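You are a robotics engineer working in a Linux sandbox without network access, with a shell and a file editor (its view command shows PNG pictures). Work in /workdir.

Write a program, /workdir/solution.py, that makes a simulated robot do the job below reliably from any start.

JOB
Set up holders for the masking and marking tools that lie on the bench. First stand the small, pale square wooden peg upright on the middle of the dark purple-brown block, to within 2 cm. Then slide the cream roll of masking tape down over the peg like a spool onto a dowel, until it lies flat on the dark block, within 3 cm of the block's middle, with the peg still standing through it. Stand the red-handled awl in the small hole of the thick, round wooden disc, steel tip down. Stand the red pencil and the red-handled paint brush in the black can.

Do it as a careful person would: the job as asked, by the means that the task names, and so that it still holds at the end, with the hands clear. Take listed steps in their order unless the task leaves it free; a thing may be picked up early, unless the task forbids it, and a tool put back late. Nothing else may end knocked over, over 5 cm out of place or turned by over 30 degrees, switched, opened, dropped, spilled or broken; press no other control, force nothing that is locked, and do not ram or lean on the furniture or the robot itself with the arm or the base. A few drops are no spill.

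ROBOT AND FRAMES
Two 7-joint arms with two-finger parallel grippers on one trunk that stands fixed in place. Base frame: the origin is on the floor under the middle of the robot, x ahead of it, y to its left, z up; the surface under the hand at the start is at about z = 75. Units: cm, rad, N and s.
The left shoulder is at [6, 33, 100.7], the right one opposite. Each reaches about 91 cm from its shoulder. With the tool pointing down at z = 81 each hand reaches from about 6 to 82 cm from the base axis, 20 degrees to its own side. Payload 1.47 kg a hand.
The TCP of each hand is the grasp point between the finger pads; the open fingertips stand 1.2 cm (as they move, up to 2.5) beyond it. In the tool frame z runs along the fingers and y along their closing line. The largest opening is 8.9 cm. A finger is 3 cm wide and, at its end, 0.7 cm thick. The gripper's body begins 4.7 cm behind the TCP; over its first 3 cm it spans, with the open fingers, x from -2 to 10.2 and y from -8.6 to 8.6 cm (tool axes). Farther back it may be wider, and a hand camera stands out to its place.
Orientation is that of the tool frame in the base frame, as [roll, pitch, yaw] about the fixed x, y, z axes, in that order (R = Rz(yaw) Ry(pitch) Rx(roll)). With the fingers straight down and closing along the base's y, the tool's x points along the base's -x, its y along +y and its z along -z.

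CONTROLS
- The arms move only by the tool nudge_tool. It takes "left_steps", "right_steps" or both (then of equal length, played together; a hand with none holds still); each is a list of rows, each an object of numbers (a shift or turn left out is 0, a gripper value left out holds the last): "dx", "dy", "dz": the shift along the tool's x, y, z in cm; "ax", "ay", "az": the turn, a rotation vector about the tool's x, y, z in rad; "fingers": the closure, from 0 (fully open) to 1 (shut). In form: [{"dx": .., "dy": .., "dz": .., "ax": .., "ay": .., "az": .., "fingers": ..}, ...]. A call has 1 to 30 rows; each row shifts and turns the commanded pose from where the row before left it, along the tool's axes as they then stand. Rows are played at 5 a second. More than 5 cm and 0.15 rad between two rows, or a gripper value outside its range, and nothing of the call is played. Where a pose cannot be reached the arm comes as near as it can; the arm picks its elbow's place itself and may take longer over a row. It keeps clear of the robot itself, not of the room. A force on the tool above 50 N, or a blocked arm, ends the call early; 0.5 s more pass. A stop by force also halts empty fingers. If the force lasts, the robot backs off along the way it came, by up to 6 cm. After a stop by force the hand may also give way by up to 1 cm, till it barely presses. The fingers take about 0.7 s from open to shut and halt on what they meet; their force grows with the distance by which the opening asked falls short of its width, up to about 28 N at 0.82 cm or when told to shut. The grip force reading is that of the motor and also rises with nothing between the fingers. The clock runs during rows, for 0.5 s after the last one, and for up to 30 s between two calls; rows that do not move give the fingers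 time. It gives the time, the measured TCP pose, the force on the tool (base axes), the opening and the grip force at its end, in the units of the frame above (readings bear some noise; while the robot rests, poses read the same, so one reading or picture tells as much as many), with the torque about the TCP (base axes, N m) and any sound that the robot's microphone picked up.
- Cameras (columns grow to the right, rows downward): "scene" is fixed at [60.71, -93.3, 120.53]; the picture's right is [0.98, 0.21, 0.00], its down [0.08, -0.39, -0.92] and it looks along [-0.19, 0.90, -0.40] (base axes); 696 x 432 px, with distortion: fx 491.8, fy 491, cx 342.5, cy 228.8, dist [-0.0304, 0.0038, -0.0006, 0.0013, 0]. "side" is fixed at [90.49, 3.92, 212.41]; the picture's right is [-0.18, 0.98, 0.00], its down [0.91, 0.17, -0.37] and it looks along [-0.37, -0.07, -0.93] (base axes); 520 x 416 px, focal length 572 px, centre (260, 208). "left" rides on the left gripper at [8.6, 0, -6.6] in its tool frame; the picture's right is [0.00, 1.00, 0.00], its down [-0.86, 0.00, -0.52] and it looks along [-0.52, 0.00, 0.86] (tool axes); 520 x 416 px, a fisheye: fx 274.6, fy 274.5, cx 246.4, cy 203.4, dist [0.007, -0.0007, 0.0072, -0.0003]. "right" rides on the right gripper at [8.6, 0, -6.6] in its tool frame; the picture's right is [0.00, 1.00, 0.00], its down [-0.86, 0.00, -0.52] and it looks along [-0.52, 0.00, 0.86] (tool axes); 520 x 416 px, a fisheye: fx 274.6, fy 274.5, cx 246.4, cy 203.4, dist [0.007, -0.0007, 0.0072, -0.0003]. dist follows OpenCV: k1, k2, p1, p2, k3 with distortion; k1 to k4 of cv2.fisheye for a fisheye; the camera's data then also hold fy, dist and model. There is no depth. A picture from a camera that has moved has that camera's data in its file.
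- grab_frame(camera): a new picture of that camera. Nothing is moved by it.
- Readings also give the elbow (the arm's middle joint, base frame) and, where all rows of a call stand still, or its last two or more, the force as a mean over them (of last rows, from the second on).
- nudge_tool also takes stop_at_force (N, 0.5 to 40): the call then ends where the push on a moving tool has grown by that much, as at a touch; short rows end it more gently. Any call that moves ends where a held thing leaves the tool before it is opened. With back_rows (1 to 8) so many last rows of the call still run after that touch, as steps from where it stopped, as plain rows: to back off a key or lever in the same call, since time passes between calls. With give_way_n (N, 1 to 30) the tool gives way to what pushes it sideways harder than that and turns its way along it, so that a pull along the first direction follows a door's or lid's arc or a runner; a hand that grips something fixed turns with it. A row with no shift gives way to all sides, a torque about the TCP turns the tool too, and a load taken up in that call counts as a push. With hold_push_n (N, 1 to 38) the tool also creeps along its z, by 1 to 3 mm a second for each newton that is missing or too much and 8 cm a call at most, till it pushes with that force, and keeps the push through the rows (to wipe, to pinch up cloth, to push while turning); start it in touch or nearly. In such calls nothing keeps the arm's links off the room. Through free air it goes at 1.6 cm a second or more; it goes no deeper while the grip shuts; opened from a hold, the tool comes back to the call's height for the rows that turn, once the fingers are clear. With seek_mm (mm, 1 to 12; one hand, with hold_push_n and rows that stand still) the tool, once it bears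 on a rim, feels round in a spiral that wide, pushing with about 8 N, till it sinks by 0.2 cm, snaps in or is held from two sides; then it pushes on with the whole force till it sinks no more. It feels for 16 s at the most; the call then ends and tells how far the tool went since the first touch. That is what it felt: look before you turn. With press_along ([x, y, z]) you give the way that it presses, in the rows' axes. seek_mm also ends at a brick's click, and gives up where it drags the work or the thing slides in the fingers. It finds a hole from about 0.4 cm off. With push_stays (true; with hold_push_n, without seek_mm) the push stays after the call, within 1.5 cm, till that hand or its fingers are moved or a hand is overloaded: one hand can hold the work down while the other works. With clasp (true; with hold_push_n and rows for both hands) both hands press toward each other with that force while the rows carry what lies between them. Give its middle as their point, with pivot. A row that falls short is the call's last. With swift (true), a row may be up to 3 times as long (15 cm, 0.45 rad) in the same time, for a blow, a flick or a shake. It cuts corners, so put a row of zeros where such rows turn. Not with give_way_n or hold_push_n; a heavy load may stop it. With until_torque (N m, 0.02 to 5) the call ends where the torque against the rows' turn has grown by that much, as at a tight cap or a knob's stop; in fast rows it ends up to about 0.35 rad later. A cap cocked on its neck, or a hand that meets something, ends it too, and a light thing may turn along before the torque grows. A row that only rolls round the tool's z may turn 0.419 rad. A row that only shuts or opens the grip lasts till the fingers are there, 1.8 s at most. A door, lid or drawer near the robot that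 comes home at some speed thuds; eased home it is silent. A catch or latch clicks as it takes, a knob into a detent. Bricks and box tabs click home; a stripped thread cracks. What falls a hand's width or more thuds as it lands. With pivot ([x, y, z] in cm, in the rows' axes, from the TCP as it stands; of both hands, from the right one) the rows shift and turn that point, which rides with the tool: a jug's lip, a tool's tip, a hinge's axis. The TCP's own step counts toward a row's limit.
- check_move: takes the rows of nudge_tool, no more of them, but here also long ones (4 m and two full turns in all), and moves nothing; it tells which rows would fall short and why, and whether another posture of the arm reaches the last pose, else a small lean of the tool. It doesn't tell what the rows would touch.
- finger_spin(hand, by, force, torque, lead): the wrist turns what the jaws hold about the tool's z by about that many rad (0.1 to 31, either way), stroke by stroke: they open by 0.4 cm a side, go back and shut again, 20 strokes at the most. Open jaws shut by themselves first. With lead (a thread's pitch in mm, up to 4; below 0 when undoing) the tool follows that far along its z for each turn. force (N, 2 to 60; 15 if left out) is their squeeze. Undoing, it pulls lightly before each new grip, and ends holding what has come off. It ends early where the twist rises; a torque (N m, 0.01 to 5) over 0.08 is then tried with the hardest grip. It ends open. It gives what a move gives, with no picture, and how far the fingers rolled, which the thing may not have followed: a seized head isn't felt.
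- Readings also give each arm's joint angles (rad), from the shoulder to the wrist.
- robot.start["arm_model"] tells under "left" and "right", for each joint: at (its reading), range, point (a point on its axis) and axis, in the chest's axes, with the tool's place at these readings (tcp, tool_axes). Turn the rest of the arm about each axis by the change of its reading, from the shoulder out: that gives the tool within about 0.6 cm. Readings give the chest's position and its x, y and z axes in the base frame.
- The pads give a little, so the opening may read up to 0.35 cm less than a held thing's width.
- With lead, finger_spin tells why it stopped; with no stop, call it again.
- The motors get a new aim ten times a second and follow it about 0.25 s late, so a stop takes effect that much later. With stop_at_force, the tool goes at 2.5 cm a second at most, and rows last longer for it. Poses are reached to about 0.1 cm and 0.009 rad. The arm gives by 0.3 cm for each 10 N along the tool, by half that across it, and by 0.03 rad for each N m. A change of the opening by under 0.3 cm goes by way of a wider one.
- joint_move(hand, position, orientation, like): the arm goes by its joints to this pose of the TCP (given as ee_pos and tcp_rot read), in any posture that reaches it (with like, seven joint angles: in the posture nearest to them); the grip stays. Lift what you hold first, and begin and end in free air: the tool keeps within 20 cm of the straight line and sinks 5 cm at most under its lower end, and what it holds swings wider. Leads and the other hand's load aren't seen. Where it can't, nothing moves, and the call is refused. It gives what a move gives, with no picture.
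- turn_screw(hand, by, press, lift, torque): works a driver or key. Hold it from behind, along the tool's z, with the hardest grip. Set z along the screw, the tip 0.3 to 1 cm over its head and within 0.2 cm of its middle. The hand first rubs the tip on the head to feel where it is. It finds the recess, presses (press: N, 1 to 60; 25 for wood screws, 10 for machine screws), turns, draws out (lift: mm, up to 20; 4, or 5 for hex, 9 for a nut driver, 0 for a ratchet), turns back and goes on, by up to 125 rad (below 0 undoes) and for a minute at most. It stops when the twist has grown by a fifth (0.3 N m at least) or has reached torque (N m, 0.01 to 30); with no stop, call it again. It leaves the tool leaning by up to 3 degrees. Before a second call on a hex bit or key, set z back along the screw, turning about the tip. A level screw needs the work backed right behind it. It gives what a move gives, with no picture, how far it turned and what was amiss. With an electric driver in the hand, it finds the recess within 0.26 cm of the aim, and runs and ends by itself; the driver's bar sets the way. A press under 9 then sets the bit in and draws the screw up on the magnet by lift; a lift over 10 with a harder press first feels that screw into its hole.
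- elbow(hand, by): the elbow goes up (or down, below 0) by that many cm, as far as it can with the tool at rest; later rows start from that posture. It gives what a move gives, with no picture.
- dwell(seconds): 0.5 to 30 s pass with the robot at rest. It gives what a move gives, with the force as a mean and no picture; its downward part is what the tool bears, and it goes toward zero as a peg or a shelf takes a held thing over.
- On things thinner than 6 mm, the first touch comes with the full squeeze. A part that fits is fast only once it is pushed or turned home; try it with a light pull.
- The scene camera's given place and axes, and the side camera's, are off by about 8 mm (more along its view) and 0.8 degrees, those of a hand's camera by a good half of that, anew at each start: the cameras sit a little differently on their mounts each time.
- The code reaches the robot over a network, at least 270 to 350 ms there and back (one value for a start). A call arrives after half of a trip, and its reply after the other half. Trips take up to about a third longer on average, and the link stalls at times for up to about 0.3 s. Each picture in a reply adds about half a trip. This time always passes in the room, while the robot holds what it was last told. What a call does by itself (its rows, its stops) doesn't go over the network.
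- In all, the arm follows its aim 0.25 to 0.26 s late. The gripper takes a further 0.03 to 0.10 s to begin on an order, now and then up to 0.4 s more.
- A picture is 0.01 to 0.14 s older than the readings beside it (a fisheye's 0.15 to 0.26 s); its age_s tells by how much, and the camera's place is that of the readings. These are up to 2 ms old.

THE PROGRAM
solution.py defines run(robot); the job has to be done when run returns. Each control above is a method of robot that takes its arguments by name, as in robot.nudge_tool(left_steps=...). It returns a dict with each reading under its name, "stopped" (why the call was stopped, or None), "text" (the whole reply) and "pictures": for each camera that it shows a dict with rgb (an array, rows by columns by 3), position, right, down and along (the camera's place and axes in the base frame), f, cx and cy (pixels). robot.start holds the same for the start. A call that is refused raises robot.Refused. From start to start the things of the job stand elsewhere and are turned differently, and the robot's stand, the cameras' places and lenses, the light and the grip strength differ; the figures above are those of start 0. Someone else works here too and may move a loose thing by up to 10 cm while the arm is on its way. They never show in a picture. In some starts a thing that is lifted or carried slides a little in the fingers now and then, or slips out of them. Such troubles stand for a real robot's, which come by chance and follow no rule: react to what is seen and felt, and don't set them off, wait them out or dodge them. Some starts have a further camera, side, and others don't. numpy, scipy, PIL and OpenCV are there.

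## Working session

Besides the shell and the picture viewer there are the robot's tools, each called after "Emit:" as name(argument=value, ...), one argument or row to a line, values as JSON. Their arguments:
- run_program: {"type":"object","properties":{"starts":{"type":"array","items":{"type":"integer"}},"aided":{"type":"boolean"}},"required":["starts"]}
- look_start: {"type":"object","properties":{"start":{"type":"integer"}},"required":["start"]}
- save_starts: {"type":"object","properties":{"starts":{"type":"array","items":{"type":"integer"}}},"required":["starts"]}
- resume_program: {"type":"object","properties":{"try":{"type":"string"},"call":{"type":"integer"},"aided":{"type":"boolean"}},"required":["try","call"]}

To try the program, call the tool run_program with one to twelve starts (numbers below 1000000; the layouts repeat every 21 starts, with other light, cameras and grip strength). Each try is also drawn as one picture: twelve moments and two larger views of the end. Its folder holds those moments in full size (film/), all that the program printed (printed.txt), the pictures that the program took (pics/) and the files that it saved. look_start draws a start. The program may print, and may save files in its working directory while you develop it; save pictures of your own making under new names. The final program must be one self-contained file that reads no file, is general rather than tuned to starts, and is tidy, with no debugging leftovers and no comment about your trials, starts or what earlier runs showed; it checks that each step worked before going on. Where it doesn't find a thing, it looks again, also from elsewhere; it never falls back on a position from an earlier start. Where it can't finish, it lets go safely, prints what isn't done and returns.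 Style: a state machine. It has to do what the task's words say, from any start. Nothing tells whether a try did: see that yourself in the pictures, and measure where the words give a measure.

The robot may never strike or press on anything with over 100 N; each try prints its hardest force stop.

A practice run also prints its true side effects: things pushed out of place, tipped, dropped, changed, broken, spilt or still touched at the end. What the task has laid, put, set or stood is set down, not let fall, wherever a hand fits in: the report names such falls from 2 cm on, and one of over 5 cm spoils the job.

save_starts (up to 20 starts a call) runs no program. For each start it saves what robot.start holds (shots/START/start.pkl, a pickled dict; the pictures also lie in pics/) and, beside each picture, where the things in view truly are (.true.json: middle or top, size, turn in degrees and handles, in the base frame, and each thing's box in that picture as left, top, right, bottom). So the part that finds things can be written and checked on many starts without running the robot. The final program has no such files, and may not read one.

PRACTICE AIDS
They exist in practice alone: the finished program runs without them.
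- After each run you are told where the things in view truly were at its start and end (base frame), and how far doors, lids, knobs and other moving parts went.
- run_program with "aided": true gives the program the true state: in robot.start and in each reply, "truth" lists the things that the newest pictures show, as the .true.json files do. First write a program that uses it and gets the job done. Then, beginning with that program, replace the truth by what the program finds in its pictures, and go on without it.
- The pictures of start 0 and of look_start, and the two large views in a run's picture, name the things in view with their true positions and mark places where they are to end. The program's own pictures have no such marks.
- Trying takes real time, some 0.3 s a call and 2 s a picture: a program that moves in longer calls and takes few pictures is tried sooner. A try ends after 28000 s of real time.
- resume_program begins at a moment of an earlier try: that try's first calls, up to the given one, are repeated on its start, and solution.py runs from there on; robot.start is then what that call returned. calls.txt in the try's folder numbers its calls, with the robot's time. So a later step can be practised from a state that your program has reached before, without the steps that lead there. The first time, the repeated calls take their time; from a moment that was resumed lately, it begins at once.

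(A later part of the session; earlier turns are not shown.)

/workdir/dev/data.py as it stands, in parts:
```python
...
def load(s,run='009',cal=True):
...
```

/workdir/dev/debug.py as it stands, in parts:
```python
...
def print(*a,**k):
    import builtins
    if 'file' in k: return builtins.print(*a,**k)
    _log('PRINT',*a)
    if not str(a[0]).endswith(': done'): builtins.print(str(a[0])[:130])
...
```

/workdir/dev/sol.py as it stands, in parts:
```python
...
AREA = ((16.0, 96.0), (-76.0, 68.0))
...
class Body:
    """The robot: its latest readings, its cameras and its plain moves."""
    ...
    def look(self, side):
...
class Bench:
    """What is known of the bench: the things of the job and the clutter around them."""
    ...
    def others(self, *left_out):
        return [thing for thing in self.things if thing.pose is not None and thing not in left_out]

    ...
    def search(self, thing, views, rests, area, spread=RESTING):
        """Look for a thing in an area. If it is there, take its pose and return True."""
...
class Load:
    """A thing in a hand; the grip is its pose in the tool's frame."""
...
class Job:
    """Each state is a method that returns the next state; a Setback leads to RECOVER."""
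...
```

View /workdir/runs/010_start105/film.png

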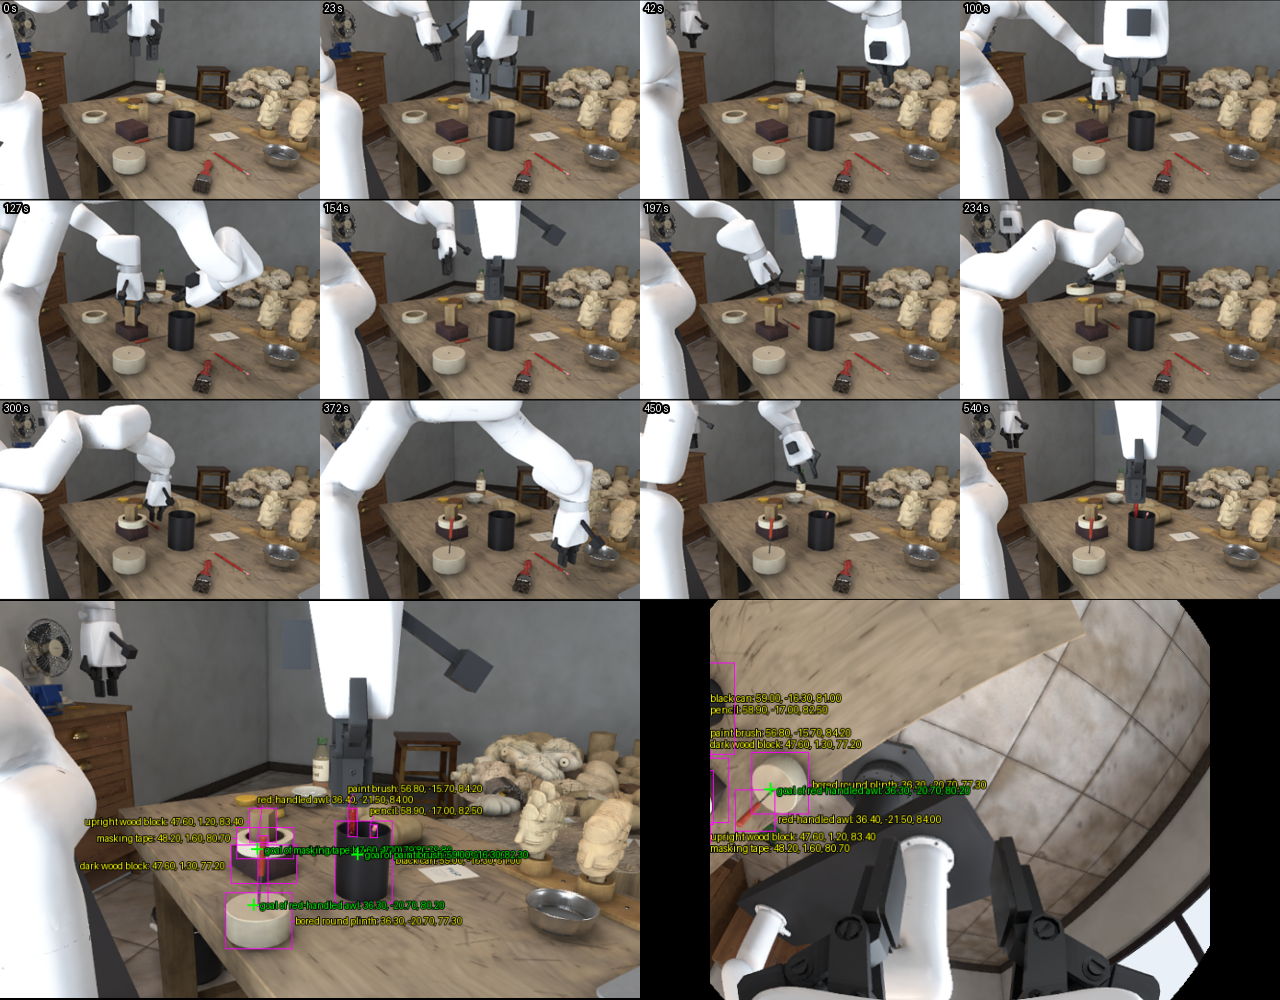

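```bash
cd /workdir/runs/010_start105; grep -v "joint " log.txt | cut -c1-230
```

```text
[0 0s] == survey 
[2 4s]    nudge left 1  p [38.46, 7.48, 115.51] F [0.2, 0.5, 0.2] w 0.0   
[20 29s]    nudge right 1  p [30.01, -53.01, 107.99] F [-0.5, -0.3, 0.0] w 0.0   
[36 51s]  #1 search can True [0.72, 0.17, 0.21]  at [59.09, -16.35, 81.0] x[1.0, 0.0, 0.0] z[0.0, 0.0, 1.0] | true+0 err [0.09, -0.05, 0.0] yaw 25.0 tilt 0
[36 51s]  #2 search block True (0.62, [0.12, 0.36, 0.62])  at [47.75, 1.25, 77.25] x[-0.12, 0.99, 0.0] z[0.0, 0.0, 1.0] | true+0 err [0.15, -0.05, 0.05] yaw 97.0 tilt 0
[36 51s]  #3 search disc True [0.77, 0.52, 0.31]  at [36.36, -20.78, 77.3] x[1.0, 0.0, 0.0] z[0.0, 0.0, 1.0] | true+0 err [0.06, -0.08, 0.0] yaw 36.0 tilt 0
[36 51s]  #4 search tape True [0.83, 0.38, 0.32]  at [40.66, 25.84, 76.25] x[1.0, 0.0, 0.0] z[0.0, 0.0, 1.0] | true+0 err [0.06, -0.06, 0.05] yaw 87.0 tilt 0
[36 51s]  #5 search peg True (0.6, [0.29, 0.57, 0.6])  at [59.29, 13.3, 78.9] x[0.43, 0.9, 0.0] z[0.0, 0.0, 1.0] | true+0 err [-0.01, -0.1, 0.0] yaw -116.0 tilt 0
[36 51s]  #6 search brush True (0.75, [0.4, 0.72, 0.75])  at [53.1, -37.09, 75.52] x[-0.76, -0.65, 0.0] | true+0 err [0.2, 0.01, -0.18] yaw -139.0 tilt 0
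[36 51s]  #7 search pencil True (0.79, [0.45, 0.72, 0.79])  at [64.91, -34.9, 75.33] x[0.05, 1.0, 0.0] | true+0 err [0.01, 0.0, -0.07] yaw 87.0 tilt 0
[36 51s]  #8 search awl True (0.74, [0.57, 0.57, 0.74])  at [52.44, -7.04, 75.43] x[1.0, 0.0, 0.0] | true+0 err [-0.06, -0.04, 0.03] yaw -90.0 tilt 89
[36 51s]  cpu 37
[36 51s] == choose 
[36 51s]  plan stand the peg on the block: left hold 0.6 cost 1.9 open 7.3 z [0.0, 0.0, -1.0] room 7.2
[36 51s] == approach stand the peg on the block
[38 85s]    nudge left 1  p [30.07, 52.95, 108.01] F [0.8, 0.8, -0.1] w 7.31   
[40 88s]  #9 follow peg True [0.59] moved [0.08, 0.14, 0.0] 0.6deg at [59.37, 13.44, 78.9] x[0.42, 0.91, 0.0] z[0.0, 0.0, 1.0] | true+0 err [0.07, 0.04, 0.0] yaw -116.0 tilt 0
[41 95s]    nudge left 8 {'stop_at_force': 5} p [59.34, 13.3, 85.94] F [-1.0, -0.5, -0.3] w 7.31   
[42 95s]  #10 follow peg True [0.56] moved [-0.01, 0.07, 0.0] 0.4deg at [59.36, 13.51, 78.9] x[0.42, 0.91, 0.0] z[0.0, 0.0, 1.0] | true+0 err [0.06, 0.11, 0.0] yaw -116.0 tilt 0
[42 95s] == grasp stand the peg on the block
[43 99s]    nudge left 13 {'stop_at_force': 4} p [59.46, 13.49, 81.07] F [0.2, 0.3, 0.0] w 7.31   
[44 100s]    nudge left 1 {'stop_at_force': 4} p [59.34, 13.49, 80.84] F [0.2, 0.3, -0.7] w 7.31   
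[45 102s]    nudge left 1  p [59.39, 13.5, 80.86] F [-0.3, 0.7, 0.0] w 4.08   
[46 104s]    nudge left 7  p [59.3, 13.5, 86.06] F [0.1, 0.1, -0.1] w 4.08   
[47 107s]    nudge left 8  p [59.39, 13.49, 97.13] F [0.0, -0.9, -0.7] w 4.08   
[48 107s]  #11 grip peg True [0.51] moved [0.1, 0.07, -0.2] 0.9deg at [59.48, 13.58, 95.03] x[0.42, 0.91, -0.01] z[0.01, 0.0, 1.0] | true+0 err [0.08, 0.18, -0.17] yaw -115.0 tilt 1
[48 107s]  grip [-0.1, -0.06, 2.1] x [-1.0, 0.0, 0.02] z [-0.02, 0.0, -1.0] goal [59.36, 13.51, 80.8]
[48 107s] == carry stand the peg on the block
[49 110s] == align stand the peg on the block
[51 115s]  aim right True d 34 dir [0.47, -0.82, 0.34]
[53 115s]  #12 follow block True [0.7] moved [-0.05, 0.03, 0.0] 0.1deg at [47.7, 1.28, 77.25] x[-0.12, 0.99, 0.0] z[0.0, 0.0, 1.0] | true+0 err [0.1, -0.02, 0.05] yaw 97.0 tilt 0
[53 115s]  #13 grip peg True [0.49] moved [-0.09, -0.05, 0.14] 0.8deg at [47.66, 1.24, 90.56] x[0.71, 0.7, 0.01] z[-0.01, -0.01, 1.0] | true+0 err [0.06, 0.04, -0.04] yaw -135.0 tilt 1
[54 120s]    nudge left 5 {'stop_at_force': 5} p [47.66, 1.18, 87.39] F [0.5, -0.3, -1.0] w 4.08   
[56 120s]  #14 follow block True [0.52] moved [0.01, 0.03, 0.0] 0.0deg at [47.71, 1.31, 77.25] x[-0.12, 0.99, 0.0] z[0.0, 0.0, 1.0] | true+0 err [0.11, 0.01, 0.05] yaw 97.0 tilt 0
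[56 120s]  #15 grip peg True [0.49] moved [0.0, 0.04, -0.02] 0.4deg at [47.69, 1.21, 85.41] x[0.7, 0.71, 0.0] z[0.0, -0.01, 1.0] | true+0 err [0.09, 0.11, 0.01] yaw -135.0 tilt 1
[56 120s]  grip [-0.03, -0.01, 1.98] x [-1.0, 0.0, 0.0] z [0.0, -0.01, -1.0] goal [47.67, 1.3, 85.38]
[56 120s]  cpu 3
[56 120s] == lower stand the peg on the block
[57 124s]    nudge left 6 {'stop_at_force': 3} p [47.68, 1.32, 86.02] F [0.1, -0.1, -0.4] w 4.08   
[58 127s]    nudge left 14 {'stop_at_force': 3} p [47.73, 1.39, 85.36] F [0.3, -0.1, 0.2] w 4.08  STOP stopped in row 10 (left hand): the force on the tool changed by as much as was asked; the commanded pose now lies on the row's 
[58 127s] == release stand the peg on the block
[59 128s]    nudge left 1  p [47.72, 1.38, 85.36] F [0.0, 0.7, -0.7] w 6.05   
[60 130s]    nudge left 7  p [47.65, 1.29, 87.86] F [0.3, -0.4, -0.1] w 6.05   
[61 132s]    nudge left 4  p [47.69, 1.31, 92.49] F [0.1, -0.1, -0.3] w 6.05   
[61 132s] == inspect stand the peg on the block
[63 137s]  aim left True d 27 dir [-0.57, 0.0, 0.82]
[66 143s]  aim left True d 27 dir [0.44, 0.37, 0.82]
[67 143s]  #16 follow block True [0.54] moved [-0.1, 0.01, 0.0] 0.4deg at [47.6, 1.32, 77.25] x[-0.13, 0.99, 0.0] z[0.0, 0.0, 1.0] | true+0 err [0.0, 0.02, 0.05] yaw 97.0 tilt 0
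[67 143s]  #17 follow block True [0.54] moved [0.0, 0.0, 0.0] 0.0deg at [47.6, 1.32, 77.25] x[-0.13, 0.99, 0.0] z[0.0, 0.0, 1.0] | true+0 err [0.0, 0.02, 0.05] yaw 97.0 tilt 0
[67 143s]  #18 locate peg True [0.54, 0.54, 0.6] moved [-0.04, -0.01, 0.0] 0.8deg at [47.67, 1.3, 83.4] x[0.72, 0.7, 0.0] z[0.0, 0.0, 1.0] | true+0 err [0.07, 0.0, 0.0] yaw -135.0 tilt 0
[67 143s] PRINT stand the peg on the block: done
[67 143s]  cpu 4
[67 143s] == choose stand the peg on the block
[67 143s]  plan set the awl aside: left hold 3.0 cost 11.8 open 2.0 z [0.0, 0.1, -0.99] room 0.5
[67 143s]  cpu 8
[67 143s] == approach set the awl aside
[68 154s]    nudge left 1  p [49.98, 9.62, 100.36] F [0.3, -0.5, -0.3] w 2.04   
[71 159s]  #19 follow awl True [0.78] moved [0.09, -0.03, 0.0] 0.3deg at [52.53, -7.07, 75.43] x[1.0, 0.0, 0.0] | true+0 err [0.03, -0.07, 0.03] yaw -90.0 tilt 89
[72 165s]    nudge left 8 {'stop_at_force': 5} p [49.52, -7.23, 80.68] F [-0.1, -1.0, 0.1] w 2.04   
[73 165s]  #20 follow awl True [0.78] moved [0.13, 0.04, 0.0] 0.1deg at [52.66, -7.03, 75.43] x[1.0, 0.0, 0.0] | true+0 err [0.16, -0.03, 0.03] yaw -90.0 tilt 89
[73 165s] == grasp set the awl aside
[74 168s]    nudge left 7 {'stop_at_force': 4} p [49.62, -7.37, 77.95] F [0.9, -0.3, 0.1] w 2.04   
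[75 170s]    nudge left 8 {'stop_at_force': 2.5} p [49.68, -7.34, 77.65] F [0.1, 0.4, 1.2] w 2.04  STOP stopped in row 8 (left hand): the force on the tool changed by as much as was asked; the commanded pose now lies on the row's 
[76 172s]    nudge left 1  p [49.72, -7.32, 77.78] F [-0.3, -0.1, -0.8] w 2.04   
[77 173s]    nudge left 1  p [49.71, -7.34, 77.79] F [1.0, 0.6, 0.8] w 1.0   
[78 174s]    nudge left 4  p [49.72, -7.31, 80.63] F [0.2, -0.1, -0.6] w 1.0   
[79 177s]    nudge left 8  p [49.52, -7.96, 91.57] F [-0.1, 1.3, 0.4] w 1.0   
[80 177s]  #21 grip awl True [0.74] moved [-0.3, -0.07, -0.12] 1.8deg at [52.22, -7.75, 89.23] x[1.0, 0.01, -0.02] | true+0 err [-0.18, -0.05, -0.07] yaw -90.0 tilt 89
[80 177s]  grip [-2.7, -0.06, 2.35] x [-1.0, 0.0, 0.02] z [-0.02, 0.12, -0.99] goal [49.66, -7.29, 77.66]
[80 177s] == carry set the awl aside
[81 181s] == align set the awl aside
[82 184s]    nudge left 4 {'stop_at_force': 5} p [60.2, 5.35, 79.79] F [-0.9, 0.0, 0.0] w 1.0   
[82 184s]  grip [-2.7, -0.06, 2.35] x [-1.0, 0.0, 0.02] z [-0.02, 0.12, -0.99] goal [60.23, 5.24, 77.71]
[82 184s] == lower set the awl aside
[83 186s]    nudge left 6 {'stop_at_force': 3} p [60.25, 5.19, 78.33] F [-0.4, -0.8, 0.1] w 1.0   
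[84 188s]    nudge left 14 {'stop_at_force': 3} p [60.24, 5.22, 77.84] F [-0.5, 0.3, 0.9] w 1.0  STOP stopped in row 9 (left hand): the force on the tool changed by as much as was asked; the commanded pose now lies on the row's li
[84 188s] == release set the awl aside
[85 190s]    nudge left 1  p [60.23, 5.23, 77.81] F [0.0, -0.1, 0.0] w 2.96   
[86 192s]    nudge left 7  p [60.18, 5.1, 80.26] F [-0.5, -0.1, -0.5] w 2.96   
[87 193s]    nudge left 3  p [60.2, 5.08, 84.65] F [0.1, -0.4, -0.6] w 2.96   
[87 193s] == inspect set the awl aside
[88 196s]  aim left True d 27 dir [-0.44, -0.37, 0.82]
[91 202s]  aim left True d 27 dir [0.1, 0.57, 0.82]
[92 202s]  #22 locate awl True [0.8] moved [-0.13, -0.11, 0.0] 0.0deg at [59.87, 7.89, 75.43] x[0.0, 1.0, 0.0] | true+0 err [-0.03, -0.21, 0.03] yaw 0.0 tilt 89
[92 202s] PRINT set the awl aside: done
[92 202s] == choose set the awl aside
[92 202s]  plan slide the tape over the peg: right hold 0.0 cost 4.7 open 4.1 z [-0.58, 0.58, -0.57] room 7.4
[92 202s]  cpu 4
[92 202s] == approach slide the tape over the peg
[94 211s]    nudge right 1  p [29.92, -53.08, 108.01] F [0.7, 0.1, 0.5] w 4.11   
[97 215s]  #23 follow tape True [0.79] moved [0.11, 0.09, 0.0] 0.0deg at [40.77, 25.93, 76.25] x[1.0, 0.0, 0.0] z[0.0, 0.0, 1.0] | true+0 err [0.17, 0.03, 0.05] yaw 87.0 tilt 0
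[98 221s]    nudge right 7 {'stop_at_force': 5} p [44.55, 28.64, 81.62] F [-0.7, -1.0, -0.7] w 4.11   
[99 221s]  #24 follow tape True [0.64] moved [-0.04, 0.06, 0.0] 0.0deg at [40.73, 25.99, 76.25] x[1.0, 0.0, 0.0] z[0.0, 0.0, 1.0] | true+0 err [0.13, 0.09, 0.05] yaw 87.0 tilt 0
[99 221s] == grasp slide the tape over the peg
[100 224s]    nudge right 7 {'stop_at_force': 4} p [44.28, 28.74, 78.98] F [0.0, 0.0, 0.0] w 4.11   
[101 225s]    nudge right 2 {'stop_at_force': 4} p [44.32, 28.69, 78.49] F [0.1, 0.1, -0.9] w 4.11   
[102 227s]    nudge right 1  p [44.33, 28.72, 78.55] F [-0.1, 0.1, 1.3] w 1.97   
[103 228s]    nudge right 4  p [44.34, 28.73, 81.58] F [-0.2, 0.0, -1.7] w 1.97   
[104 231s]    nudge right 7  p [48.33, 24.56, 89.65] F [-0.3, -0.2, -1.9] w 1.97   
[105 231s]  #25 grip tape True [0.54] moved [0.06, -0.02, -0.04] 1.5deg at [44.8, 21.82, 87.31] x[1.0, -0.01, 0.02] z[-0.02, 0.02, 1.0] | true+0 err [0.0, 0.02, -0.09] yaw 89.0 tilt 1
[105 231s]  grip [-1.61, -4.42, 1.8] x [-0.39, 0.71, -0.59] z [0.83, 0.0, -0.55] goal [44.3, 28.7, 78.56]
[105 231s] == carry slide the tape over the peg
[107 235s] == align slide the tape over the peg
[108 239s]  aim left True d 27 dir [0.47, 0.82, 0.34]
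[110 239s]  #26 follow peg True [0.62] moved [-0.07, -0.03, 0.0] 0.7deg at [47.59, 1.26, 83.4] x[0.71, 0.7, 0.0] z[0.0, 0.0, 1.0] | true+0 err [-0.01, -0.04, 0.0] yaw -135.0 tilt 0
[110 239s]  #27 grip tape True [0.62] moved [0.1, 0.04, 0.11] 1.4deg at [48.14, 1.6, 94.63] x[0.98, 0.19, -0.02] z[0.02, 0.0, 1.0] | true+0 err [0.14, 0.1, 0.03] yaw 100.0 tilt 2
[111 243s]    nudge right 5 {'stop_at_force': 5} p [50.54, 4.88, 91.79] F [0.9, -0.6, -0.7] w 1.97   
[113 243s]  #28 follow peg True [0.41] moved [-0.04, -0.09, 0.0] 0.3deg at [47.56, 1.18, 83.4] x[0.71, 0.71, 0.0] z[0.0, 0.0, 1.0] | true+0 err [-0.04, -0.12, 0.0] yaw -135.0 tilt 0
[113 243s]  #29 grip tape True [0.61] moved [0.05, 0.01, 0.03] 0.3deg at [47.79, 1.54, 89.59] x[0.98, 0.19, -0.01] z[0.01, 0.0, 1.0] | true+0 err [0.09, 0.14, -0.01] yaw 101.0 tilt 1
[113 243s]  grip [-1.55, -4.3, 1.64] x [-0.41, 0.7, -0.58] z [0.82, 0.01, -0.57] goal [50.91, 4.97, 82.98]
[113 243s] == lower slide the tape over the peg
[114 252s]    nudge right 30 {'stop_at_force': 3} p [51.19, 4.92, 84.51] F [0.4, 0.0, -1.8] w 1.97   
[115 253s]    nudge right 3 {'stop_at_force': 3} p [51.22, 4.98, 83.68] F [0.5, -0.8, -0.9] w 1.97   
[116 256s]    nudge right 15 {'stop_at_force': 3} p [51.06, 5.04, 83.07] F [0.5, -0.4, -0.2] w 1.97  STOP stopped in row 8 (right hand): the force on the tool changed by as much as was asked; the commanded pose now lies on the row
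[116 256s] == release slide the tape over the peg
[117 257s]    nudge right 1  p [51.06, 5.03, 83.07] F [0.9, -0.4, 0.3] w 2.68   
[118 259s]    nudge right 7  p [51.09, 4.92, 85.55] F [0.9, 0.4, -0.5] w 2.68   
[119 262s]    nudge right 8  p [51.03, 4.94, 96.71] F [0.4, -0.3, -0.3] w 2.68   
[119 262s] == inspect slide the tape over the peg
[122 270s]  aim left True d 27 dir [0.29, 0.5, 0.82]
[124 274s]  aim left True d 27 dir [-0.44, -0.37, 0.82]
[125 274s]  #30 search block False (0.18, [0.08, 0.18, 0.2]) moved [0.0, 0.0, 0.0] 0.0deg at [47.6, 1.32, 77.25] x[-0.13, 0.99, 0.0] z[0.0, 0.0, 1.0] | true+0 err [0.0, 0.02, 0.05] yaw 97.0 tilt 0
[125 274s]  #31 follow block False (0.28, [0.18, 0.2, 0.28]) moved [0.0, 0.0, 0.0] 0.0deg at [47.6, 1.32, 77.25] x[-0.13, 0.99, 0.0] z[0.0, 0.0, 1.0] | true+0 err [0.0, 0.02, 0.05] yaw 97.0 tilt 0
[125 274s]  #32 follow peg True [0.56] moved [0.02, 0.03, 0.0] 0.8deg at [47.58, 1.2, 83.4] x[0.72, 0.7, 0.0] z[0.0, 0.0, 1.0] | true+0 err [-0.02, 0.0, 0.0] yaw -137.0 tilt 0
[125 274s]  #33 locate tape True (0.28, [0.28, 0.56, 0.84]) moved [0.02, -0.08, 0.0] 0.0deg at [48.24, 1.52, 80.75] x[0.98, 0.21, 0.0] z[0.0, 0.0, 1.0] | true+0 err [0.04, -0.08, 0.05] yaw 102.0 tilt 0
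[125 274s] PRINT slide the tape over the peg: done
[125 274s]  cpu 4
[125 274s] == choose slide the tape over the peg
[125 274s]  plan stand the awl in the disc: right hold 2.3 cost 8.5 open 2.8 z [-0.1, 0.0, -0.99] room 0.8
[125 274s] == approach stand the awl in the disc
[127 284s]    nudge right 1  p [30.05, -53.05, 108.01] F [-0.4, -1.2, 0.9] w 2.79   
[132 293s]  #34 follow awl True [0.78] moved [0.0, 0.13, 0.0] 0.1deg at [59.87, 8.03, 75.43] x[0.0, 1.0, 0.0] | true+0 err [-0.03, -0.07, 0.03] yaw 0.0 tilt 89
[133 299s]    nudge right 8 {'stop_at_force': 5} p [60.04, 3.33, 80.69] F [1.4, 0.2, 0.1] w 2.81   
[134 299s]  #35 follow awl True [0.77] moved [-0.01, -0.05, 0.0] 0.3deg at [59.86, 7.98, 75.43] x[0.01, 1.0, 0.0] | true+0 err [-0.04, -0.12, 0.03] yaw 0.0 tilt 89
[134 299s] == grasp stand the awl in the disc
[135 302s]    nudge right 7 {'stop_at_force': 4} p [60.27, 3.03, 77.92] F [0.2, 0.0, -0.3] w 2.81   
[136 305s]    nudge right 8 {'stop_at_force': 2.5} p [60.16, 3.14, 77.69] F [-0.4, -0.4, 0.6] w 2.75  STOP stopped in row 7 (right hand): the force on the tool changed by as much as was asked; the commanded pose now lies on the ro
[137 306s]    nudge right 1  p [60.18, 3.12, 77.78] F [0.0, -0.4, 0.5] w 2.81   
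[138 307s]    nudge right 1  p [60.18, 3.13, 77.78] F [-0.5, -0.6, -0.2] w 1.03   
[139 309s]    nudge right 4  p [59.91, 3.01, 80.6] F [0.8, -0.4, -0.6] w 1.03   
[140 311s]    nudge right 8  p [60.97, 3.28, 91.61] F [-0.5, -0.4, -1.4] w 1.03   
[141 311s]  #36 grip awl True [0.7] moved [-0.09, 0.23, -0.11] 3.7deg at [60.66, 8.32, 89.29] x[0.0, 1.0, -0.06] | true+0 err [-0.04, 0.12, -0.01] yaw 0.0 tilt 89
[141 311s]  grip [-5.03, 0.1, 2.36] x [-1.0, 0.01, 0.06] z [-0.06, 0.09, -0.99] goal [60.08, 3.18, 77.66]
[141 311s] == carry stand the awl in the disc
[143 318s] == align stand the awl in the disc
[144 322s]  aim left True d 34 dir [0.72, 0.6, 0.34]
[146 322s]  #37 follow disc True [0.73] moved [-0.07, 0.17, 0.0] 0.0deg at [36.29, -20.61, 77.3] x[1.0, 0.0, 0.0] z[0.0, 0.0, 1.0] | true+0 err [-0.01, 0.09, 0.0] yaw 36.0 tilt 0
[146 322s]  #38 grip awl True [0.74] moved [0.02, -0.03, 0.23] 1.9deg at [36.38, -20.79, 93.06] x[0.0, 0.04, -1.0] | true+0 err [-0.02, 0.01, 0.16] yaw 29.0 tilt 2
[147 326s]    nudge right 5 {'stop_at_force': 5} p [35.93, -18.37, 92.6] F [-0.3, 1.0, -1.2] w 1.03   
[149 326s]  #39 follow disc True [0.74] moved [-0.01, 0.0, 0.0] 0.0deg at [36.28, -20.61, 77.3] x[1.0, 0.0, 0.0] z[0.0, 0.0, 1.0] | true+0 err [-0.02, 0.09, 0.0] yaw 36.0 tilt 0
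[149 326s]  #40 grip awl True [0.74] moved [-0.02, -0.05, -0.17] 0.6deg at [36.22, -20.63, 87.56] x[0.0, 0.0, -1.0] | true+0 err [-0.08, -0.03, -0.04] yaw 29.0 tilt 0
[149 326s]  grip [-4.97, 0.12, 2.43] x [-1.0, 0.0, 0.03] z [-0.03, 0.09, -1.0] goal [35.98, -18.35, 88.54]
[149 326s] == lower stand the awl in the disc
[150 332s]    nudge right 14 {'stop_at_force': 3} p [35.94, -18.45, 89.34] F [-0.3, -0.4, 0.5] w 1.03   
[151 333s]    nudge right 15 {'stop_at_force': 3} p [35.93, -18.47, 89.12] F [-1.4, -0.5, 0.8] w 1.03  STOP stopped in row 4 (right hand): the force on the tool changed by as much as was asked; the commanded pose now lies on the r
[151 333s] == release stand the awl in the disc
[152 335s]    nudge right 1  p [35.93, -18.47, 89.12] F [-0.2, 0.2, 1.0] w 2.65   
[153 337s]    nudge right 7  p [36.03, -18.38, 91.57] F [0.7, -0.1, 0.1] w 2.65   
[154 339s]    nudge right 5  p [35.96, -18.47, 97.89] F [-0.1, 0.4, 0.3] w 2.65   
[154 339s] == inspect stand the awl in the disc
[156 346s]  aim right True d 27 dir [-0.1, -0.57, 0.82]
[159 351s]  aim right True d 27 dir [0.1, 0.56, 0.82]
[160 351s]  #41 follow disc True [0.62] moved [0.01, -0.13, 0.0] 0.0deg at [36.29, -20.73, 77.3] x[1.0, 0.0, 0.0] z[0.0, 0.0, 1.0] | true+0 err [-0.01, -0.03, 0.0] yaw 36.0 tilt 0
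[160 351s]  #42 follow disc True [0.62] moved [0.0, -0.01, 0.0] 0.0deg at [36.29, -20.74, 77.3] x[1.0, 0.0, 0.0] z[0.0, 0.0, 1.0] | true+0 err [-0.01, -0.04, 0.0] yaw 36.0 tilt 0
[160 351s]  #43 locate awl True [0.62, 0.62, 0.72] moved [0.16, -0.92, 0.64] 9.8deg at [36.44, -21.52, 84.14] x[-0.02, 0.17, -0.99] | true+0 err [0.04, -0.02, 0.14] yaw 28.0 tilt 8
[160 351s] PRINT stand the awl in the disc: done
[160 351s]  cpu 3
[160 351s] == choose stand the awl in the disc
[160 351s]  plan stand the pencil in the can: right hold 1.3 cost 5.2 open 2.6 z [0.0, 0.0, -1.0] room 3.6
[160 351s]  cpu 10
[160 351s] == approach stand the pencil in the can
[161 364s]    nudge right 1  p [32.68, -12.78, 100.35] F [-0.4, 0.4, 0.2] w 2.65   
[163 366s]  #44 follow pencil True [0.83] moved [-0.01, 0.12, 0.0] 0.1deg at [64.9, -34.79, 75.33] x[0.06, 1.0, 0.0] | true+0 err [0.0, 0.11, -0.07] yaw 87.0 tilt 0
[164 372s]    nudge right 8 {'stop_at_force': 5} p [64.74, -41.66, 80.58] F [0.2, 0.1, 0.3] w 2.65   
[165 372s]  #45 follow pencil True [0.82] moved [-0.06, 0.09, 0.0] 0.1deg at [64.84, -34.7, 75.33] x[0.05, 1.0, 0.0] | true+0 err [-0.06, 0.2, -0.07] yaw 87.0 tilt 0
[165 372s] == grasp stand the pencil in the can
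[166 375s]    nudge right 7 {'stop_at_force': 4} p [64.37, -41.8, 77.8] F [0.5, -0.6, -0.5] w 2.65   
[167 378s]    nudge right 8 {'stop_at_force': 2.5} p [64.36, -41.76, 77.5] F [-0.1, -0.1, 0.2] w 2.65  STOP stopped in row 8 (right hand): the force on the tool changed by as much as was asked; the commanded pose now lies on the r
[168 379s]    nudge right 1  p [64.4, -41.74, 77.65] F [-0.8, 0.8, -0.1] w 2.65   
[169 380s]    nudge right 1  p [64.4, -41.76, 77.66] F [-1.0, -0.2, 0.6] w 0.76   
[170 382s]    nudge right 4  p [64.35, -41.66, 80.55] F [0.1, 0.1, 0.4] w 0.76   
[171 384s]    nudge right 8  p [64.46, -41.79, 91.49] F [-1.6, -0.4, -0.1] w 0.76   
[172 384s]  #46 grip pencil True [0.76] moved [-0.1, 0.13, -0.51] 5.2deg at [64.73, -34.67, 88.78] x[0.05, 1.0, -0.09] | true+0 err [-0.07, 0.23, -0.42] yaw 87.0 tilt 4
[172 384s]  grip [-7.12, 0.11, 2.71] x [-1.0, 0.0, 0.09] z [-0.09, -0.02, -1.0] goal [64.46, -41.69, 77.52]
[172 384s] == carry stand the pencil in the can
[174 391s] == align stand the pencil in the can
[176 397s]  aim left True d 34 dir [0.47, 0.81, 0.34]
[178 397s]  #47 follow can True [0.78] moved [-0.05, -0.06, 0.0] 0.0deg at [59.04, -16.41, 81.0] x[1.0, 0.0, 0.0] z[0.0, 0.0, 1.0] | true+0 err [0.04, -0.11, 0.0] yaw 25.0 tilt 0
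[178 397s]  #48 grip pencil True [0.77] moved [0.0, 0.27, 0.29] 4.4deg at [60.66, -16.96, 101.97] x[-0.06, 0.37, -0.93] | true+0 err [-0.04, -0.06, -0.13] yaw 100.0 tilt 67
[179 401s]    nudge right 5 {'stop_at_force': 5} p [60.67, -17.21, 104.0] F [-0.1, 1.2, -1.1] w 0.76   
[181 401s]  #49 follow can True [0.77] moved [0.0, -0.08, 0.0] 0.0deg at [59.04, -16.49, 81.0] x[1.0, 0.0, 0.0] z[0.0, 0.0, 1.0] | true+0 err [0.04, -0.19, 0.0] yaw 25.0 tilt 0
[181 401s]  #50 grip pencil True [0.78] moved [-0.06, -0.1, -0.09] 0.7deg at [60.59, -17.3, 96.57] x[-0.06, 0.3, -0.95] | true+0 err [-0.11, -0.2, -0.23] yaw 100.0 tilt 72
[181 401s]  grip [-7.02, 0.13, 2.46] x [-1.0, 0.0, 0.02] z [-0.02, -0.03, -1.0] goal [60.66, -17.34, 91.03]
[181 401s] == lower stand the pencil in the can
[182 410s]    nudge right 30 {'stop_at_force': 3} p [60.72, -17.28, 96.74] F [0.4, -0.6, 0.1] w 0.76   
[183 415s]    nudge right 20 {'stop_at_force': 3} p [60.82, -17.33, 91.73] F [-0.2, -0.3, -0.6] w 0.76   
[184 418s]    nudge right 15 {'stop_at_force': 3} p [60.81, -17.39, 90.84] F [-0.1, 0.4, 1.1] w 0.76  STOP stopped in row 14 (right hand): the force on the tool changed by as much as was asked; the commanded pose now lies on the r
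[184 418s] == release stand the pencil in the can
[185 420s]    nudge right 1  p [60.8, -17.39, 90.83] F [0.7, 0.5, 0.3] w 2.4   
[186 422s]    nudge right 7  p [60.69, -17.27, 93.48] F [0.1, 0.4, 0.2] w 2.4   
[187 425s]    nudge right 11  p [60.74, -17.16, 109.08] F [0.6, -0.6, -0.1] w 2.4   
[187 425s] == inspect stand the pencil in the can
[191 434s]  aim right True d 27 dir [-0.44, -0.37, 0.82]
[194 440s]  aim right True d 27 dir [0.1, 0.57, 0.82]
[195 440s]  #51 follow can True [0.7] moved [0.0, 0.16, 0.0] 0.0deg at [59.04, -16.32, 81.0] x[1.0, 0.0, 0.0] z[0.0, 0.0, 1.0] | true+0 err [0.04, -0.02, 0.0] yaw 25.0 tilt 0
[195 440s]  #52 follow can True [0.7] moved [0.0, 0.01, 0.0] 0.0deg at [59.04, -16.32, 81.0] x[1.0, 0.0, 0.0] z[0.0, 0.0, 1.0] | true+0 err [0.04, -0.02, 0.0] yaw 25.0 tilt 0
[195 440s]  #53 locate pencil True [0.7, 0.7, 0.56] moved [-1.81, 0.01, -0.4] 45.2deg at [58.81, -17.37, 83.19] x[0.26, 0.51, -0.82] | true+0 err [-0.09, -0.37, 0.69] yaw 72.0 tilt 58
[195 440s] PRINT stand the pencil in the can: done
[195 440s]  cpu 4
[195 440s] == choose stand the pencil in the can
[195 440s]  plan stand the brush in the can: right hold 0.8 cost 8.1 open 4.1 z [0.0, 0.0, -1.0] room 3.8
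[195 440s]  cpu 7
[195 440s] == approach stand the brush in the can
[196 450s]    nudge right 1  p [57.0, -9.52, 100.3] F [-0.1, -0.4, -0.8] w 4.07   
[199 454s]  #54 follow brush True [0.66] moved [-0.07, -0.01, 0.0] 0.3deg at [53.04, -37.1, 75.52] x[-0.76, -0.65, 0.0] | true+0 err [0.14, 0.0, -0.18] yaw -139.0 tilt 0
[200 460s]    nudge right 8 {'stop_at_force': 5} p [57.8, -32.93, 80.57] F [-0.4, -0.1, -0.2] w 4.07   
[201 460s]  #55 follow brush True [0.54] moved [0.01, -0.08, 0.0] 0.4deg at [53.05, -37.18, 75.52] x[-0.76, -0.65, 0.0] | true+0 err [0.15, -0.08, -0.18] yaw -139.0 tilt 0
[201 460s] == grasp stand the brush in the can
[202 464s]    nudge right 7 {'stop_at_force': 4} p [57.86, -33.22, 77.84] F [0.0, -0.5, 0.1] w 4.07   
[203 466s]    nudge right 8 {'stop_at_force': 2.5} p [57.88, -33.22, 77.39] F [0.1, -0.3, 0.4] w 4.07  STOP stopped in row 8 (right hand): the force on the tool changed by as much as was asked; the commanded pose now lies on the r
[204 467s]    nudge right 1  p [57.88, -33.22, 77.39] F [0.1, -0.2, -0.1] w 4.07   
[205 468s]    nudge right 1  p [57.9, -33.19, 77.53] F [0.4, 0.3, -0.3] w 2.48   
[206 470s]    nudge right 4  p [57.73, -33.07, 80.48] F [1.1, -0.1, -0.7] w 2.48   
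[207 472s]    nudge right 8  p [57.89, -33.11, 91.67] F [0.9, -0.6, -0.4] w 2.48   
[208 472s]  #56 grip brush True [0.47] moved [0.46, -0.23, 0.4] 5.7deg at [53.52, -37.4, 90.04] x[-0.73, -0.67, 0.08] | true+0 err [0.62, -0.4, 0.24] yaw -142.0 tilt 0
[208 472s]  grip [-6.09, 0.48, 1.66] x [-1.0, 0.05, -0.08] z [0.08, -0.05, -1.0] goal [57.85, -33.1, 77.57]
[208 472s] == carry stand the brush in the can
[211 483s]  cpu 3
[211 483s] == align stand the brush in the can
[213 489s]  aim left True d 27 dir [0.16, 0.93, 0.34]
[215 489s]  #57 follow can True [0.74] moved [-0.04, -0.03, 0.0] 0.0deg at [59.0, -16.35, 81.0] x[1.0, 0.0, 0.0] z[0.0, 0.0, 1.0] | true+0 err [0.0, -0.05, 0.0] yaw 25.0 tilt 0
[215 489s]  #58 grip brush True [0.63] moved [0.38, 0.51, -0.23] 6.4deg at [57.33, -15.11, 102.06] x[0.09, 0.04, -0.99] | true+0 err [-0.07, -0.11, -0.04] yaw 26.0 tilt 95
[216 493s]    nudge right 5 {'stop_at_force': 5} p [55.28, -14.73, 103.66] F [0.2, -0.7, -0.1] w 2.48   
[218 493s]  #59 follow can True [0.73] moved [-0.07, 0.0, 0.0] 0.0deg at [58.94, -16.34, 81.0] x[1.0, 0.0, 0.0] z[0.0, 0.0, 1.0] | true+0 err [-0.06, -0.04, 0.0] yaw 25.0 tilt 0
[218 493s]  #60 grip brush True [0.6] moved [0.07, -0.08, -0.25] 1.2deg at [57.07, -15.47, 97.04] x[0.02, 0.0, -1.0] | true+0 err [-0.03, -0.17, -0.26] yaw 40.0 tilt 90
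[219 496s]    nudge right 2 {'stop_at_force': 5} p [55.16, -14.97, 103.96] F [0.1, -0.9, 0.6] w 2.48   
[221 496s]  #61 follow can True [0.74] moved [-0.01, 0.0, 0.0] 0.0deg at [58.92, -16.35, 81.0] x[1.0, 0.0, 0.0] z[0.0, 0.0, 1.0] | true+0 err [-0.08, -0.05, 0.0] yaw 25.0 tilt 0
[221 496s]  #62 grip brush True [0.59] moved [-0.03, 0.09, 0.12] 0.9deg at [56.85, -15.54, 97.43] x[0.0, 0.02, -1.0] | true+0 err [-0.05, -0.04, -0.17] yaw 114.0 tilt 89
[221 496s]  grip [-6.5, -0.15, 1.88] x [-1.0, -0.04, 0.01] z [0.0, -0.02, -1.0] goal [55.14, -14.9, 90.71]
[221 496s]  cpu 4
[221 496s] == lower stand the brush in the can
[222 505s]    nudge right 30 {'stop_at_force': 3} p [54.99, -15.03, 96.47] F [-0.4, -0.5, 0.3] w 2.48   
[223 510s]    nudge right 21 {'stop_at_force': 3} p [54.99, -14.98, 91.31] F [0.1, -0.5, 0.5] w 2.48   
[224 513s]    nudge right 14 {'stop_at_force': 3} p [55.14, -14.96, 90.63] F [1.1, 0.6, -0.1] w 2.48  STOP stopped in row 10 (right hand): the force on the tool changed by as much as was asked; the commanded pose now lies on the r
[224 513s] == release stand the brush in the can
[225 514s]    nudge right 1  p [55.13, -14.96, 90.64] F [-0.4, 0.3, -0.5] w 4.08   
[226 516s]    nudge right 7  p [55.13, -14.82, 93.12] F [-0.6, -0.1, 0.8] w 4.08   
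[227 519s]    nudge right 11  p [55.04, -14.85, 108.97] F [0.7, -0.4, 0.7] w 4.08   
[227 519s] == inspect stand the brush in the can
[231 529s]  aim right True d 27 dir [-0.44, -0.37, 0.82]
[234 535s]  aim right True d 27 dir [0.1, 0.56, 0.82]
[235 535s]  #63 follow can True [0.58] moved [0.08, 0.01, 0.0] 0.0deg at [59.0, -16.33, 81.0] x[1.0, 0.0, 0.0] z[0.0, 0.0, 1.0] | true+0 err [0.0, -0.03, 0.0] yaw 25.0 tilt 0
[235 535s]  #64 follow can True [0.58] moved [0.01, 0.02, 0.0] 0.0deg at [59.01, -16.31, 81.0] x[1.0, 0.0, 0.0] z[0.0, 0.0, 1.0] | true+0 err [0.01, -0.01, 0.0] yaw 25.0 tilt 0
[235 535s]  #65 locate brush True [0.58, 0.58, 0.51] moved [0.07, 0.2, 0.14] 1.5deg at [56.93, -15.4, 84.34] x[0.0, -0.02, -1.0] | true+0 err [0.13, 0.3, 0.14] yaw -18.0 tilt 90
[235 535s] PRINT stand the brush in the can: done
[235 535s]  cpu 4
[235 535s] == choose stand the brush in the can
[235 535s] == finish stand the brush in the can
[236 540s] PRINT All done.
```

```bash
cd /workdir/dev; cat > brief.py <<'P'
import sys,re,glob
for run in sys.argv[1:]:
  for d in sorted(glob.glob(f'/workdir/runs/{run}*')):
    L=open(d+'/log.txt').read().split('\n'); print('#####',d.split('/')[-1],L[-2][:60])
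    for l in L:
        m=re.search(r'moved \[(.*?)\] ([\d.]+)deg',l); big=m and (max(abs(float(x)) for x in m[1].split(','))>0.9 or float(m[2])>9) and 'locate' not in l
        stop='STOP' in l and 'changed by as much' not in l
        dq=re.search(r'dq ([\d.]+)',l); dq=dq and float(dq[1])>0.6
        if big or stop or dq or re.search(r'SETBACK|REFUSED|SOUND|Traceback|Error|aim \w+ False|(grip|locate) \w+ False|PRINT (?!.*: done|All|[A-Z]+:)|== (recover|give_up)|plan set|follow (?!block)\w+ False',l): print(re.sub(r' (x|z)\[.*?\]','',l)[:200])
P
python3 brief.py 010; grep -n -v "joint " ../runs/010_start107/log.txt | sed -n 12,18p | cut -c1-200; grep -E "plan |cpu" ../runs/010_start107/log.txt | cut -c1-200
```

```text
##### 010_start105 [236 540s] PRINT All done.
[67 143s]  plan set the awl aside: left hold 3.0 cost 11.8 open 2.0 z [0.0, 0.1, -0.99] room 0.5
##### 010_start107 [251 559s] PRINT All done.
[36 53s] PRINT There seems to be no way to stand the peg on the block.
[187 398s]  #56 follow can False [0.15, 0.24, 0.27, 0.09] moved [0.0, 0.0, 0.0] 0.0deg at [59.55, -10.84, 81.0] | true+0 err [-0.05, 0.06, 0.0] yaw -10.0 tilt 0
30:[36 53s]  cpu 37
31:[36 53s] == choose 
32:[36 53s] PRINT There seems to be no way to stand the peg on the block.
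33:[36 53s] == survey stand the peg on the block
35:[38 87s]    nudge left 1  p [29.97, 52.98, 107.95] F [-0.2, 0.2, 0.2] w 0.03   
45:[56 114s]    nudge right 1  p [30.0, -52.93, 107.99] F [0.7, 0.2, -0.5] w 0.01   
54:[72 138s]  #9 search can True [0.75, 0.21, 0.2]  at [59.55, -10.84, 81.0] x[1.0, 0.0, 0.0] z[0.0, 0.0, 1.0] | true+0 err [-0.05, 0.06, 0.0] yaw -10.0 tilt 0
[36 53s]  cpu 37
[72 138s]  cpu 32
[72 138s]  plan stand the peg on the block: left hold 0.6 cost 3.5 open 7.0 z [0.0, 0.0, -1.0] room 1.3
[105 228s]  cpu 3
[105 228s]  plan slide the tape over the peg: left hold 0.0 cost 4.8 open 4.1 z [0.0, -0.82, -0.57] room 3.8
[105 228s]  cpu 3
[129 272s]  cpu 4
[141 300s]  cpu 4
[141 300s]  plan stand the awl in the disc: right hold 1.6 cost 4.5 open 2.8 z [0.0, 0.0, -1.0] room 2.1
[171 356s]  cpu 5
[184 382s]  cpu 3
[184 382s]  plan stand the pencil in the can: right hold 1.8 cost 6.5 open 2.6 z [0.0, 0.0, -1.0] room 4.1
[184 382s]  cpu 12
[215 466s]  cpu 4
[215 466s]  plan stand the brush in the can: right hold 0.8 cost 9.1 open 4.1 z [0.0, 0.0, -1.0] room 21.2
[215 466s]  cpu 8
[250 555s]  cpu 4
```

```bash
cd /workdir/dev; sed -n 22,29p ../runs/010_start107/log.txt | cut -c1-200; grep -E "^\[18[5-9] " ../runs/010_start107/log.txt | cut -c1-220; cat > rec.py <<'P'
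"""replay helper: R=Rec('010_start107'); R.view(call), R.snaps[n], R.bench(n)"""
import pickle,sys,glob,warnings; sys.path.insert(0,'/workdir/dev'); warnings.simplefilter('ignore')
from sol import *
import sol
class Rec:
    def __init__(s,name):
        s.dir=glob.glob('/workdir/runs/'+name)[0]; f=open(s.dir+'/rec.pkl','rb'); s.calls={}; s.snaps={}; s.maps=[]; s.reading={}
        while True:
            try: e=pickle.load(f)
            except EOFError: break
            if e[0]=='start': s.start=last=e[1]
            elif e[0]=='call':
                s.calls[e[1]]=e[2:]
                if e[2]!='grab_frame': last=e[4]
                s.reading[e[1]]=last
            elif e[0]=='snap': s.snaps[e[1]]=dict(zip(('tag','calls','name','before','poses','mountings','load','truth'),e[2:]))
            else: s.maps.append(e[1:])
        s.mountings=list(s.snaps.values())[-1]['mountings'] if s.snaps else None
    def body(s,call):
        class Rb:
            start=s.start
            def grab_frame(_,camera): return s.calls[call][2]
        b=Body(Rb()); b.reading=s.reading[call]
        if s.mountings: b.mountings=s.mountings
        return b
    def view(s,call):
        v=s.body(call).look(s.calls[call][1]['camera']); v.call=call; return v
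    def views(s,n): return [s.view(c) for c in s.snaps[n]['calls']]
    def bench(s,n,m=-1):
        b=Bench()
        for t in b.things: t.pose=s.snaps[n]['poses'][t.name]
        if s.maps: b.clutter=s.maps[m][0].astype(float); b.flat=s.maps[m][1]
        return b
    def job(s,n,call,m=-1):
        class Rb: start=s.start
        j=Job(Rb()); b=s.bench(n,m); j.body.reading=s.reading[call]; j.body.mountings=s.mountings
        for t in j.bench.things: t.pose=b[t.name].pose
        j.bench.clutter,j.bench.flat=b.clutter,b.flat
        l=s.snaps[n]['load']
        if l: j.body.load=Load(l[0],j.bench[l[1]],l[2])
        return j
def showmap(R,n,m,f):
    c=R.maps[m][0].astype(float); h=(c<0).sum(-1)
    im=cv2.applyColorMap(np.clip(h*18,0,255).astype(np.uint8),cv2.COLORMAP_JET); im[R.maps[m][1]&(h==0)]=(90,60,60)
    im=cv2.resize(im,None,fx=6,fy=6,interpolation=cv2.INTER_NEAREST)
    for t in R.bench(n).others():
        for p in t.cloud: cv2.circle(im,(int((p[1]-AREA[1][0]+.5)*6),int((p[0]-AREA[0][0]+.5)*6)),1,(255,255,255),-1)
    return im[::-1,::-1]
P
python3 - <<'P'
from rec import *
R=Rec('010_start107'); cv2.imwrite('/tmp/m.png',np.vstack([showmap(R,8,0,0),showmap(R,16,1,0)]))
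P
```

```text
[36 53s]  #1 search can True [0.75, 0.21, 0.18]  at [59.55, -10.89, 81.0] x[1.0, 0.0, 0.0] z[0.0, 0.0, 1.0] | true+0 err [-0.05, 0.01, 0.0] yaw -10.0 tilt 0
[36 53s]  #2 search block True (0.71, [0.1, 0.3, 0.71])  at [38.43, 7.07, 77.25] x[0.94, 0.34, 0.0] z[0.0, 0.0, 1.0] | true+0 err [-0.07, 0.07, 0.05] yaw -160.0 tilt 0
[36 53s]  #3 search disc True [0.74, 0.52, 0.36]  at [44.3, -19.03, 77.3] x[1.0, 0.0, 0.0] z[0.0, 0.0, 1.0] | true+0 err [-0.1, -0.03, 0.0] yaw -58.0 tilt 0
[36 53s]  #4 search tape True [0.83, 0.35, 0.4]  at [62.94, 15.08, 76.25] x[1.0, 0.0, 0.0] z[0.0, 0.0, 1.0] | true+0 err [-0.06, 0.08, 0.05] yaw -132.0 tilt 0
[36 53s]  #5 search peg True (0.55, [0.26, 0.53, 0.55])  at [56.53, 34.6, 78.9] x[-0.47, 0.88, 0.0] z[0.0, 0.0, 1.0] | true+0 err [-0.07, 0.0, 0.0] yaw 118.0 tilt 0
[36 53s]  #6 search brush True (0.78, [0.48, 0.78, 0.78])  at [37.44, -46.4, 75.52] x[0.82, 0.57, 0.0] | true+0 err [-0.26, -0.1, -0.18] yaw 35.0 tilt 0
[36 53s]  #7 search pencil True (0.79, [0.44, 0.72, 0.79])  at [61.01, -34.51, 75.33] x[-0.9, 0.44, 0.0] | true+0 err [-0.09, -0.01, -0.07] yaw 153.0 tilt 0
[36 53s]  #8 search awl True (0.17, [0.56, 0.59, 0.75])  at [52.32, -1.99, 75.43] x[1.0, -0.01, 0.0] | true+0 err [-0.18, 0.01, 0.03] yaw -90.0 tilt 89
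[185 396s]    nudge right 1  p [42.14, -10.55, 100.37] F [0.1, 0.8, 1.5] w 2.58   
[186 398s]    joint right 0  p [55.75, -31.87, 91.49] F [-0.5, -0.4, 0.8] w 2.58 dq 0.01 q[-0.1, 0.2, 0.1, 2.0, 0.0, 1.0, -2.6]  
[187 398s]  #54 follow pencil True [0.83] moved [0.1, -0.01, 0.0] 0.1deg at [61.11, -34.51, 75.33] x[-0.9, 0.44, 0.0] | true+0 err [0.01, -0.01, -0.07] yaw 153.0 tilt 0
[187 398s]  #55 search can False [0.24, 0.27, 0.09] moved [0.0, 0.0, 0.0] 0.0deg at [59.55, -10.84, 81.0] x[1.0, 0.0, 0.0] z[0.0, 0.0, 1.0] | true+0 err [-0.05, 0.06, 0.0] yaw -10.0 tilt 0
[187 398s]  #56 follow can False [0.15, 0.24, 0.27, 0.09] moved [0.0, 0.0, 0.0] 0.0deg at [59.55, -10.84, 81.0] x[1.0, 0.0, 0.0] z[0.0, 0.0, 1.0] | true+0 err [-0.05, 0.06, 0.0] yaw -10.0 tilt 0
[188 405s]    nudge right 8 {'stop_at_force': 5} p [55.88, -31.95, 80.54] F [-0.2, -0.7, 0.7] w 2.58   
[189 405s]  #57 follow pencil True [0.82] moved [0.07, -0.01, 0.0] 0.3deg at [61.17, -34.52, 75.33] x[-0.89, 0.45, 0.0] | true+0 err [0.07, -0.02, -0.07] yaw 153.0 tilt 0
[189 405s] == grasp stand the pencil in the can
```

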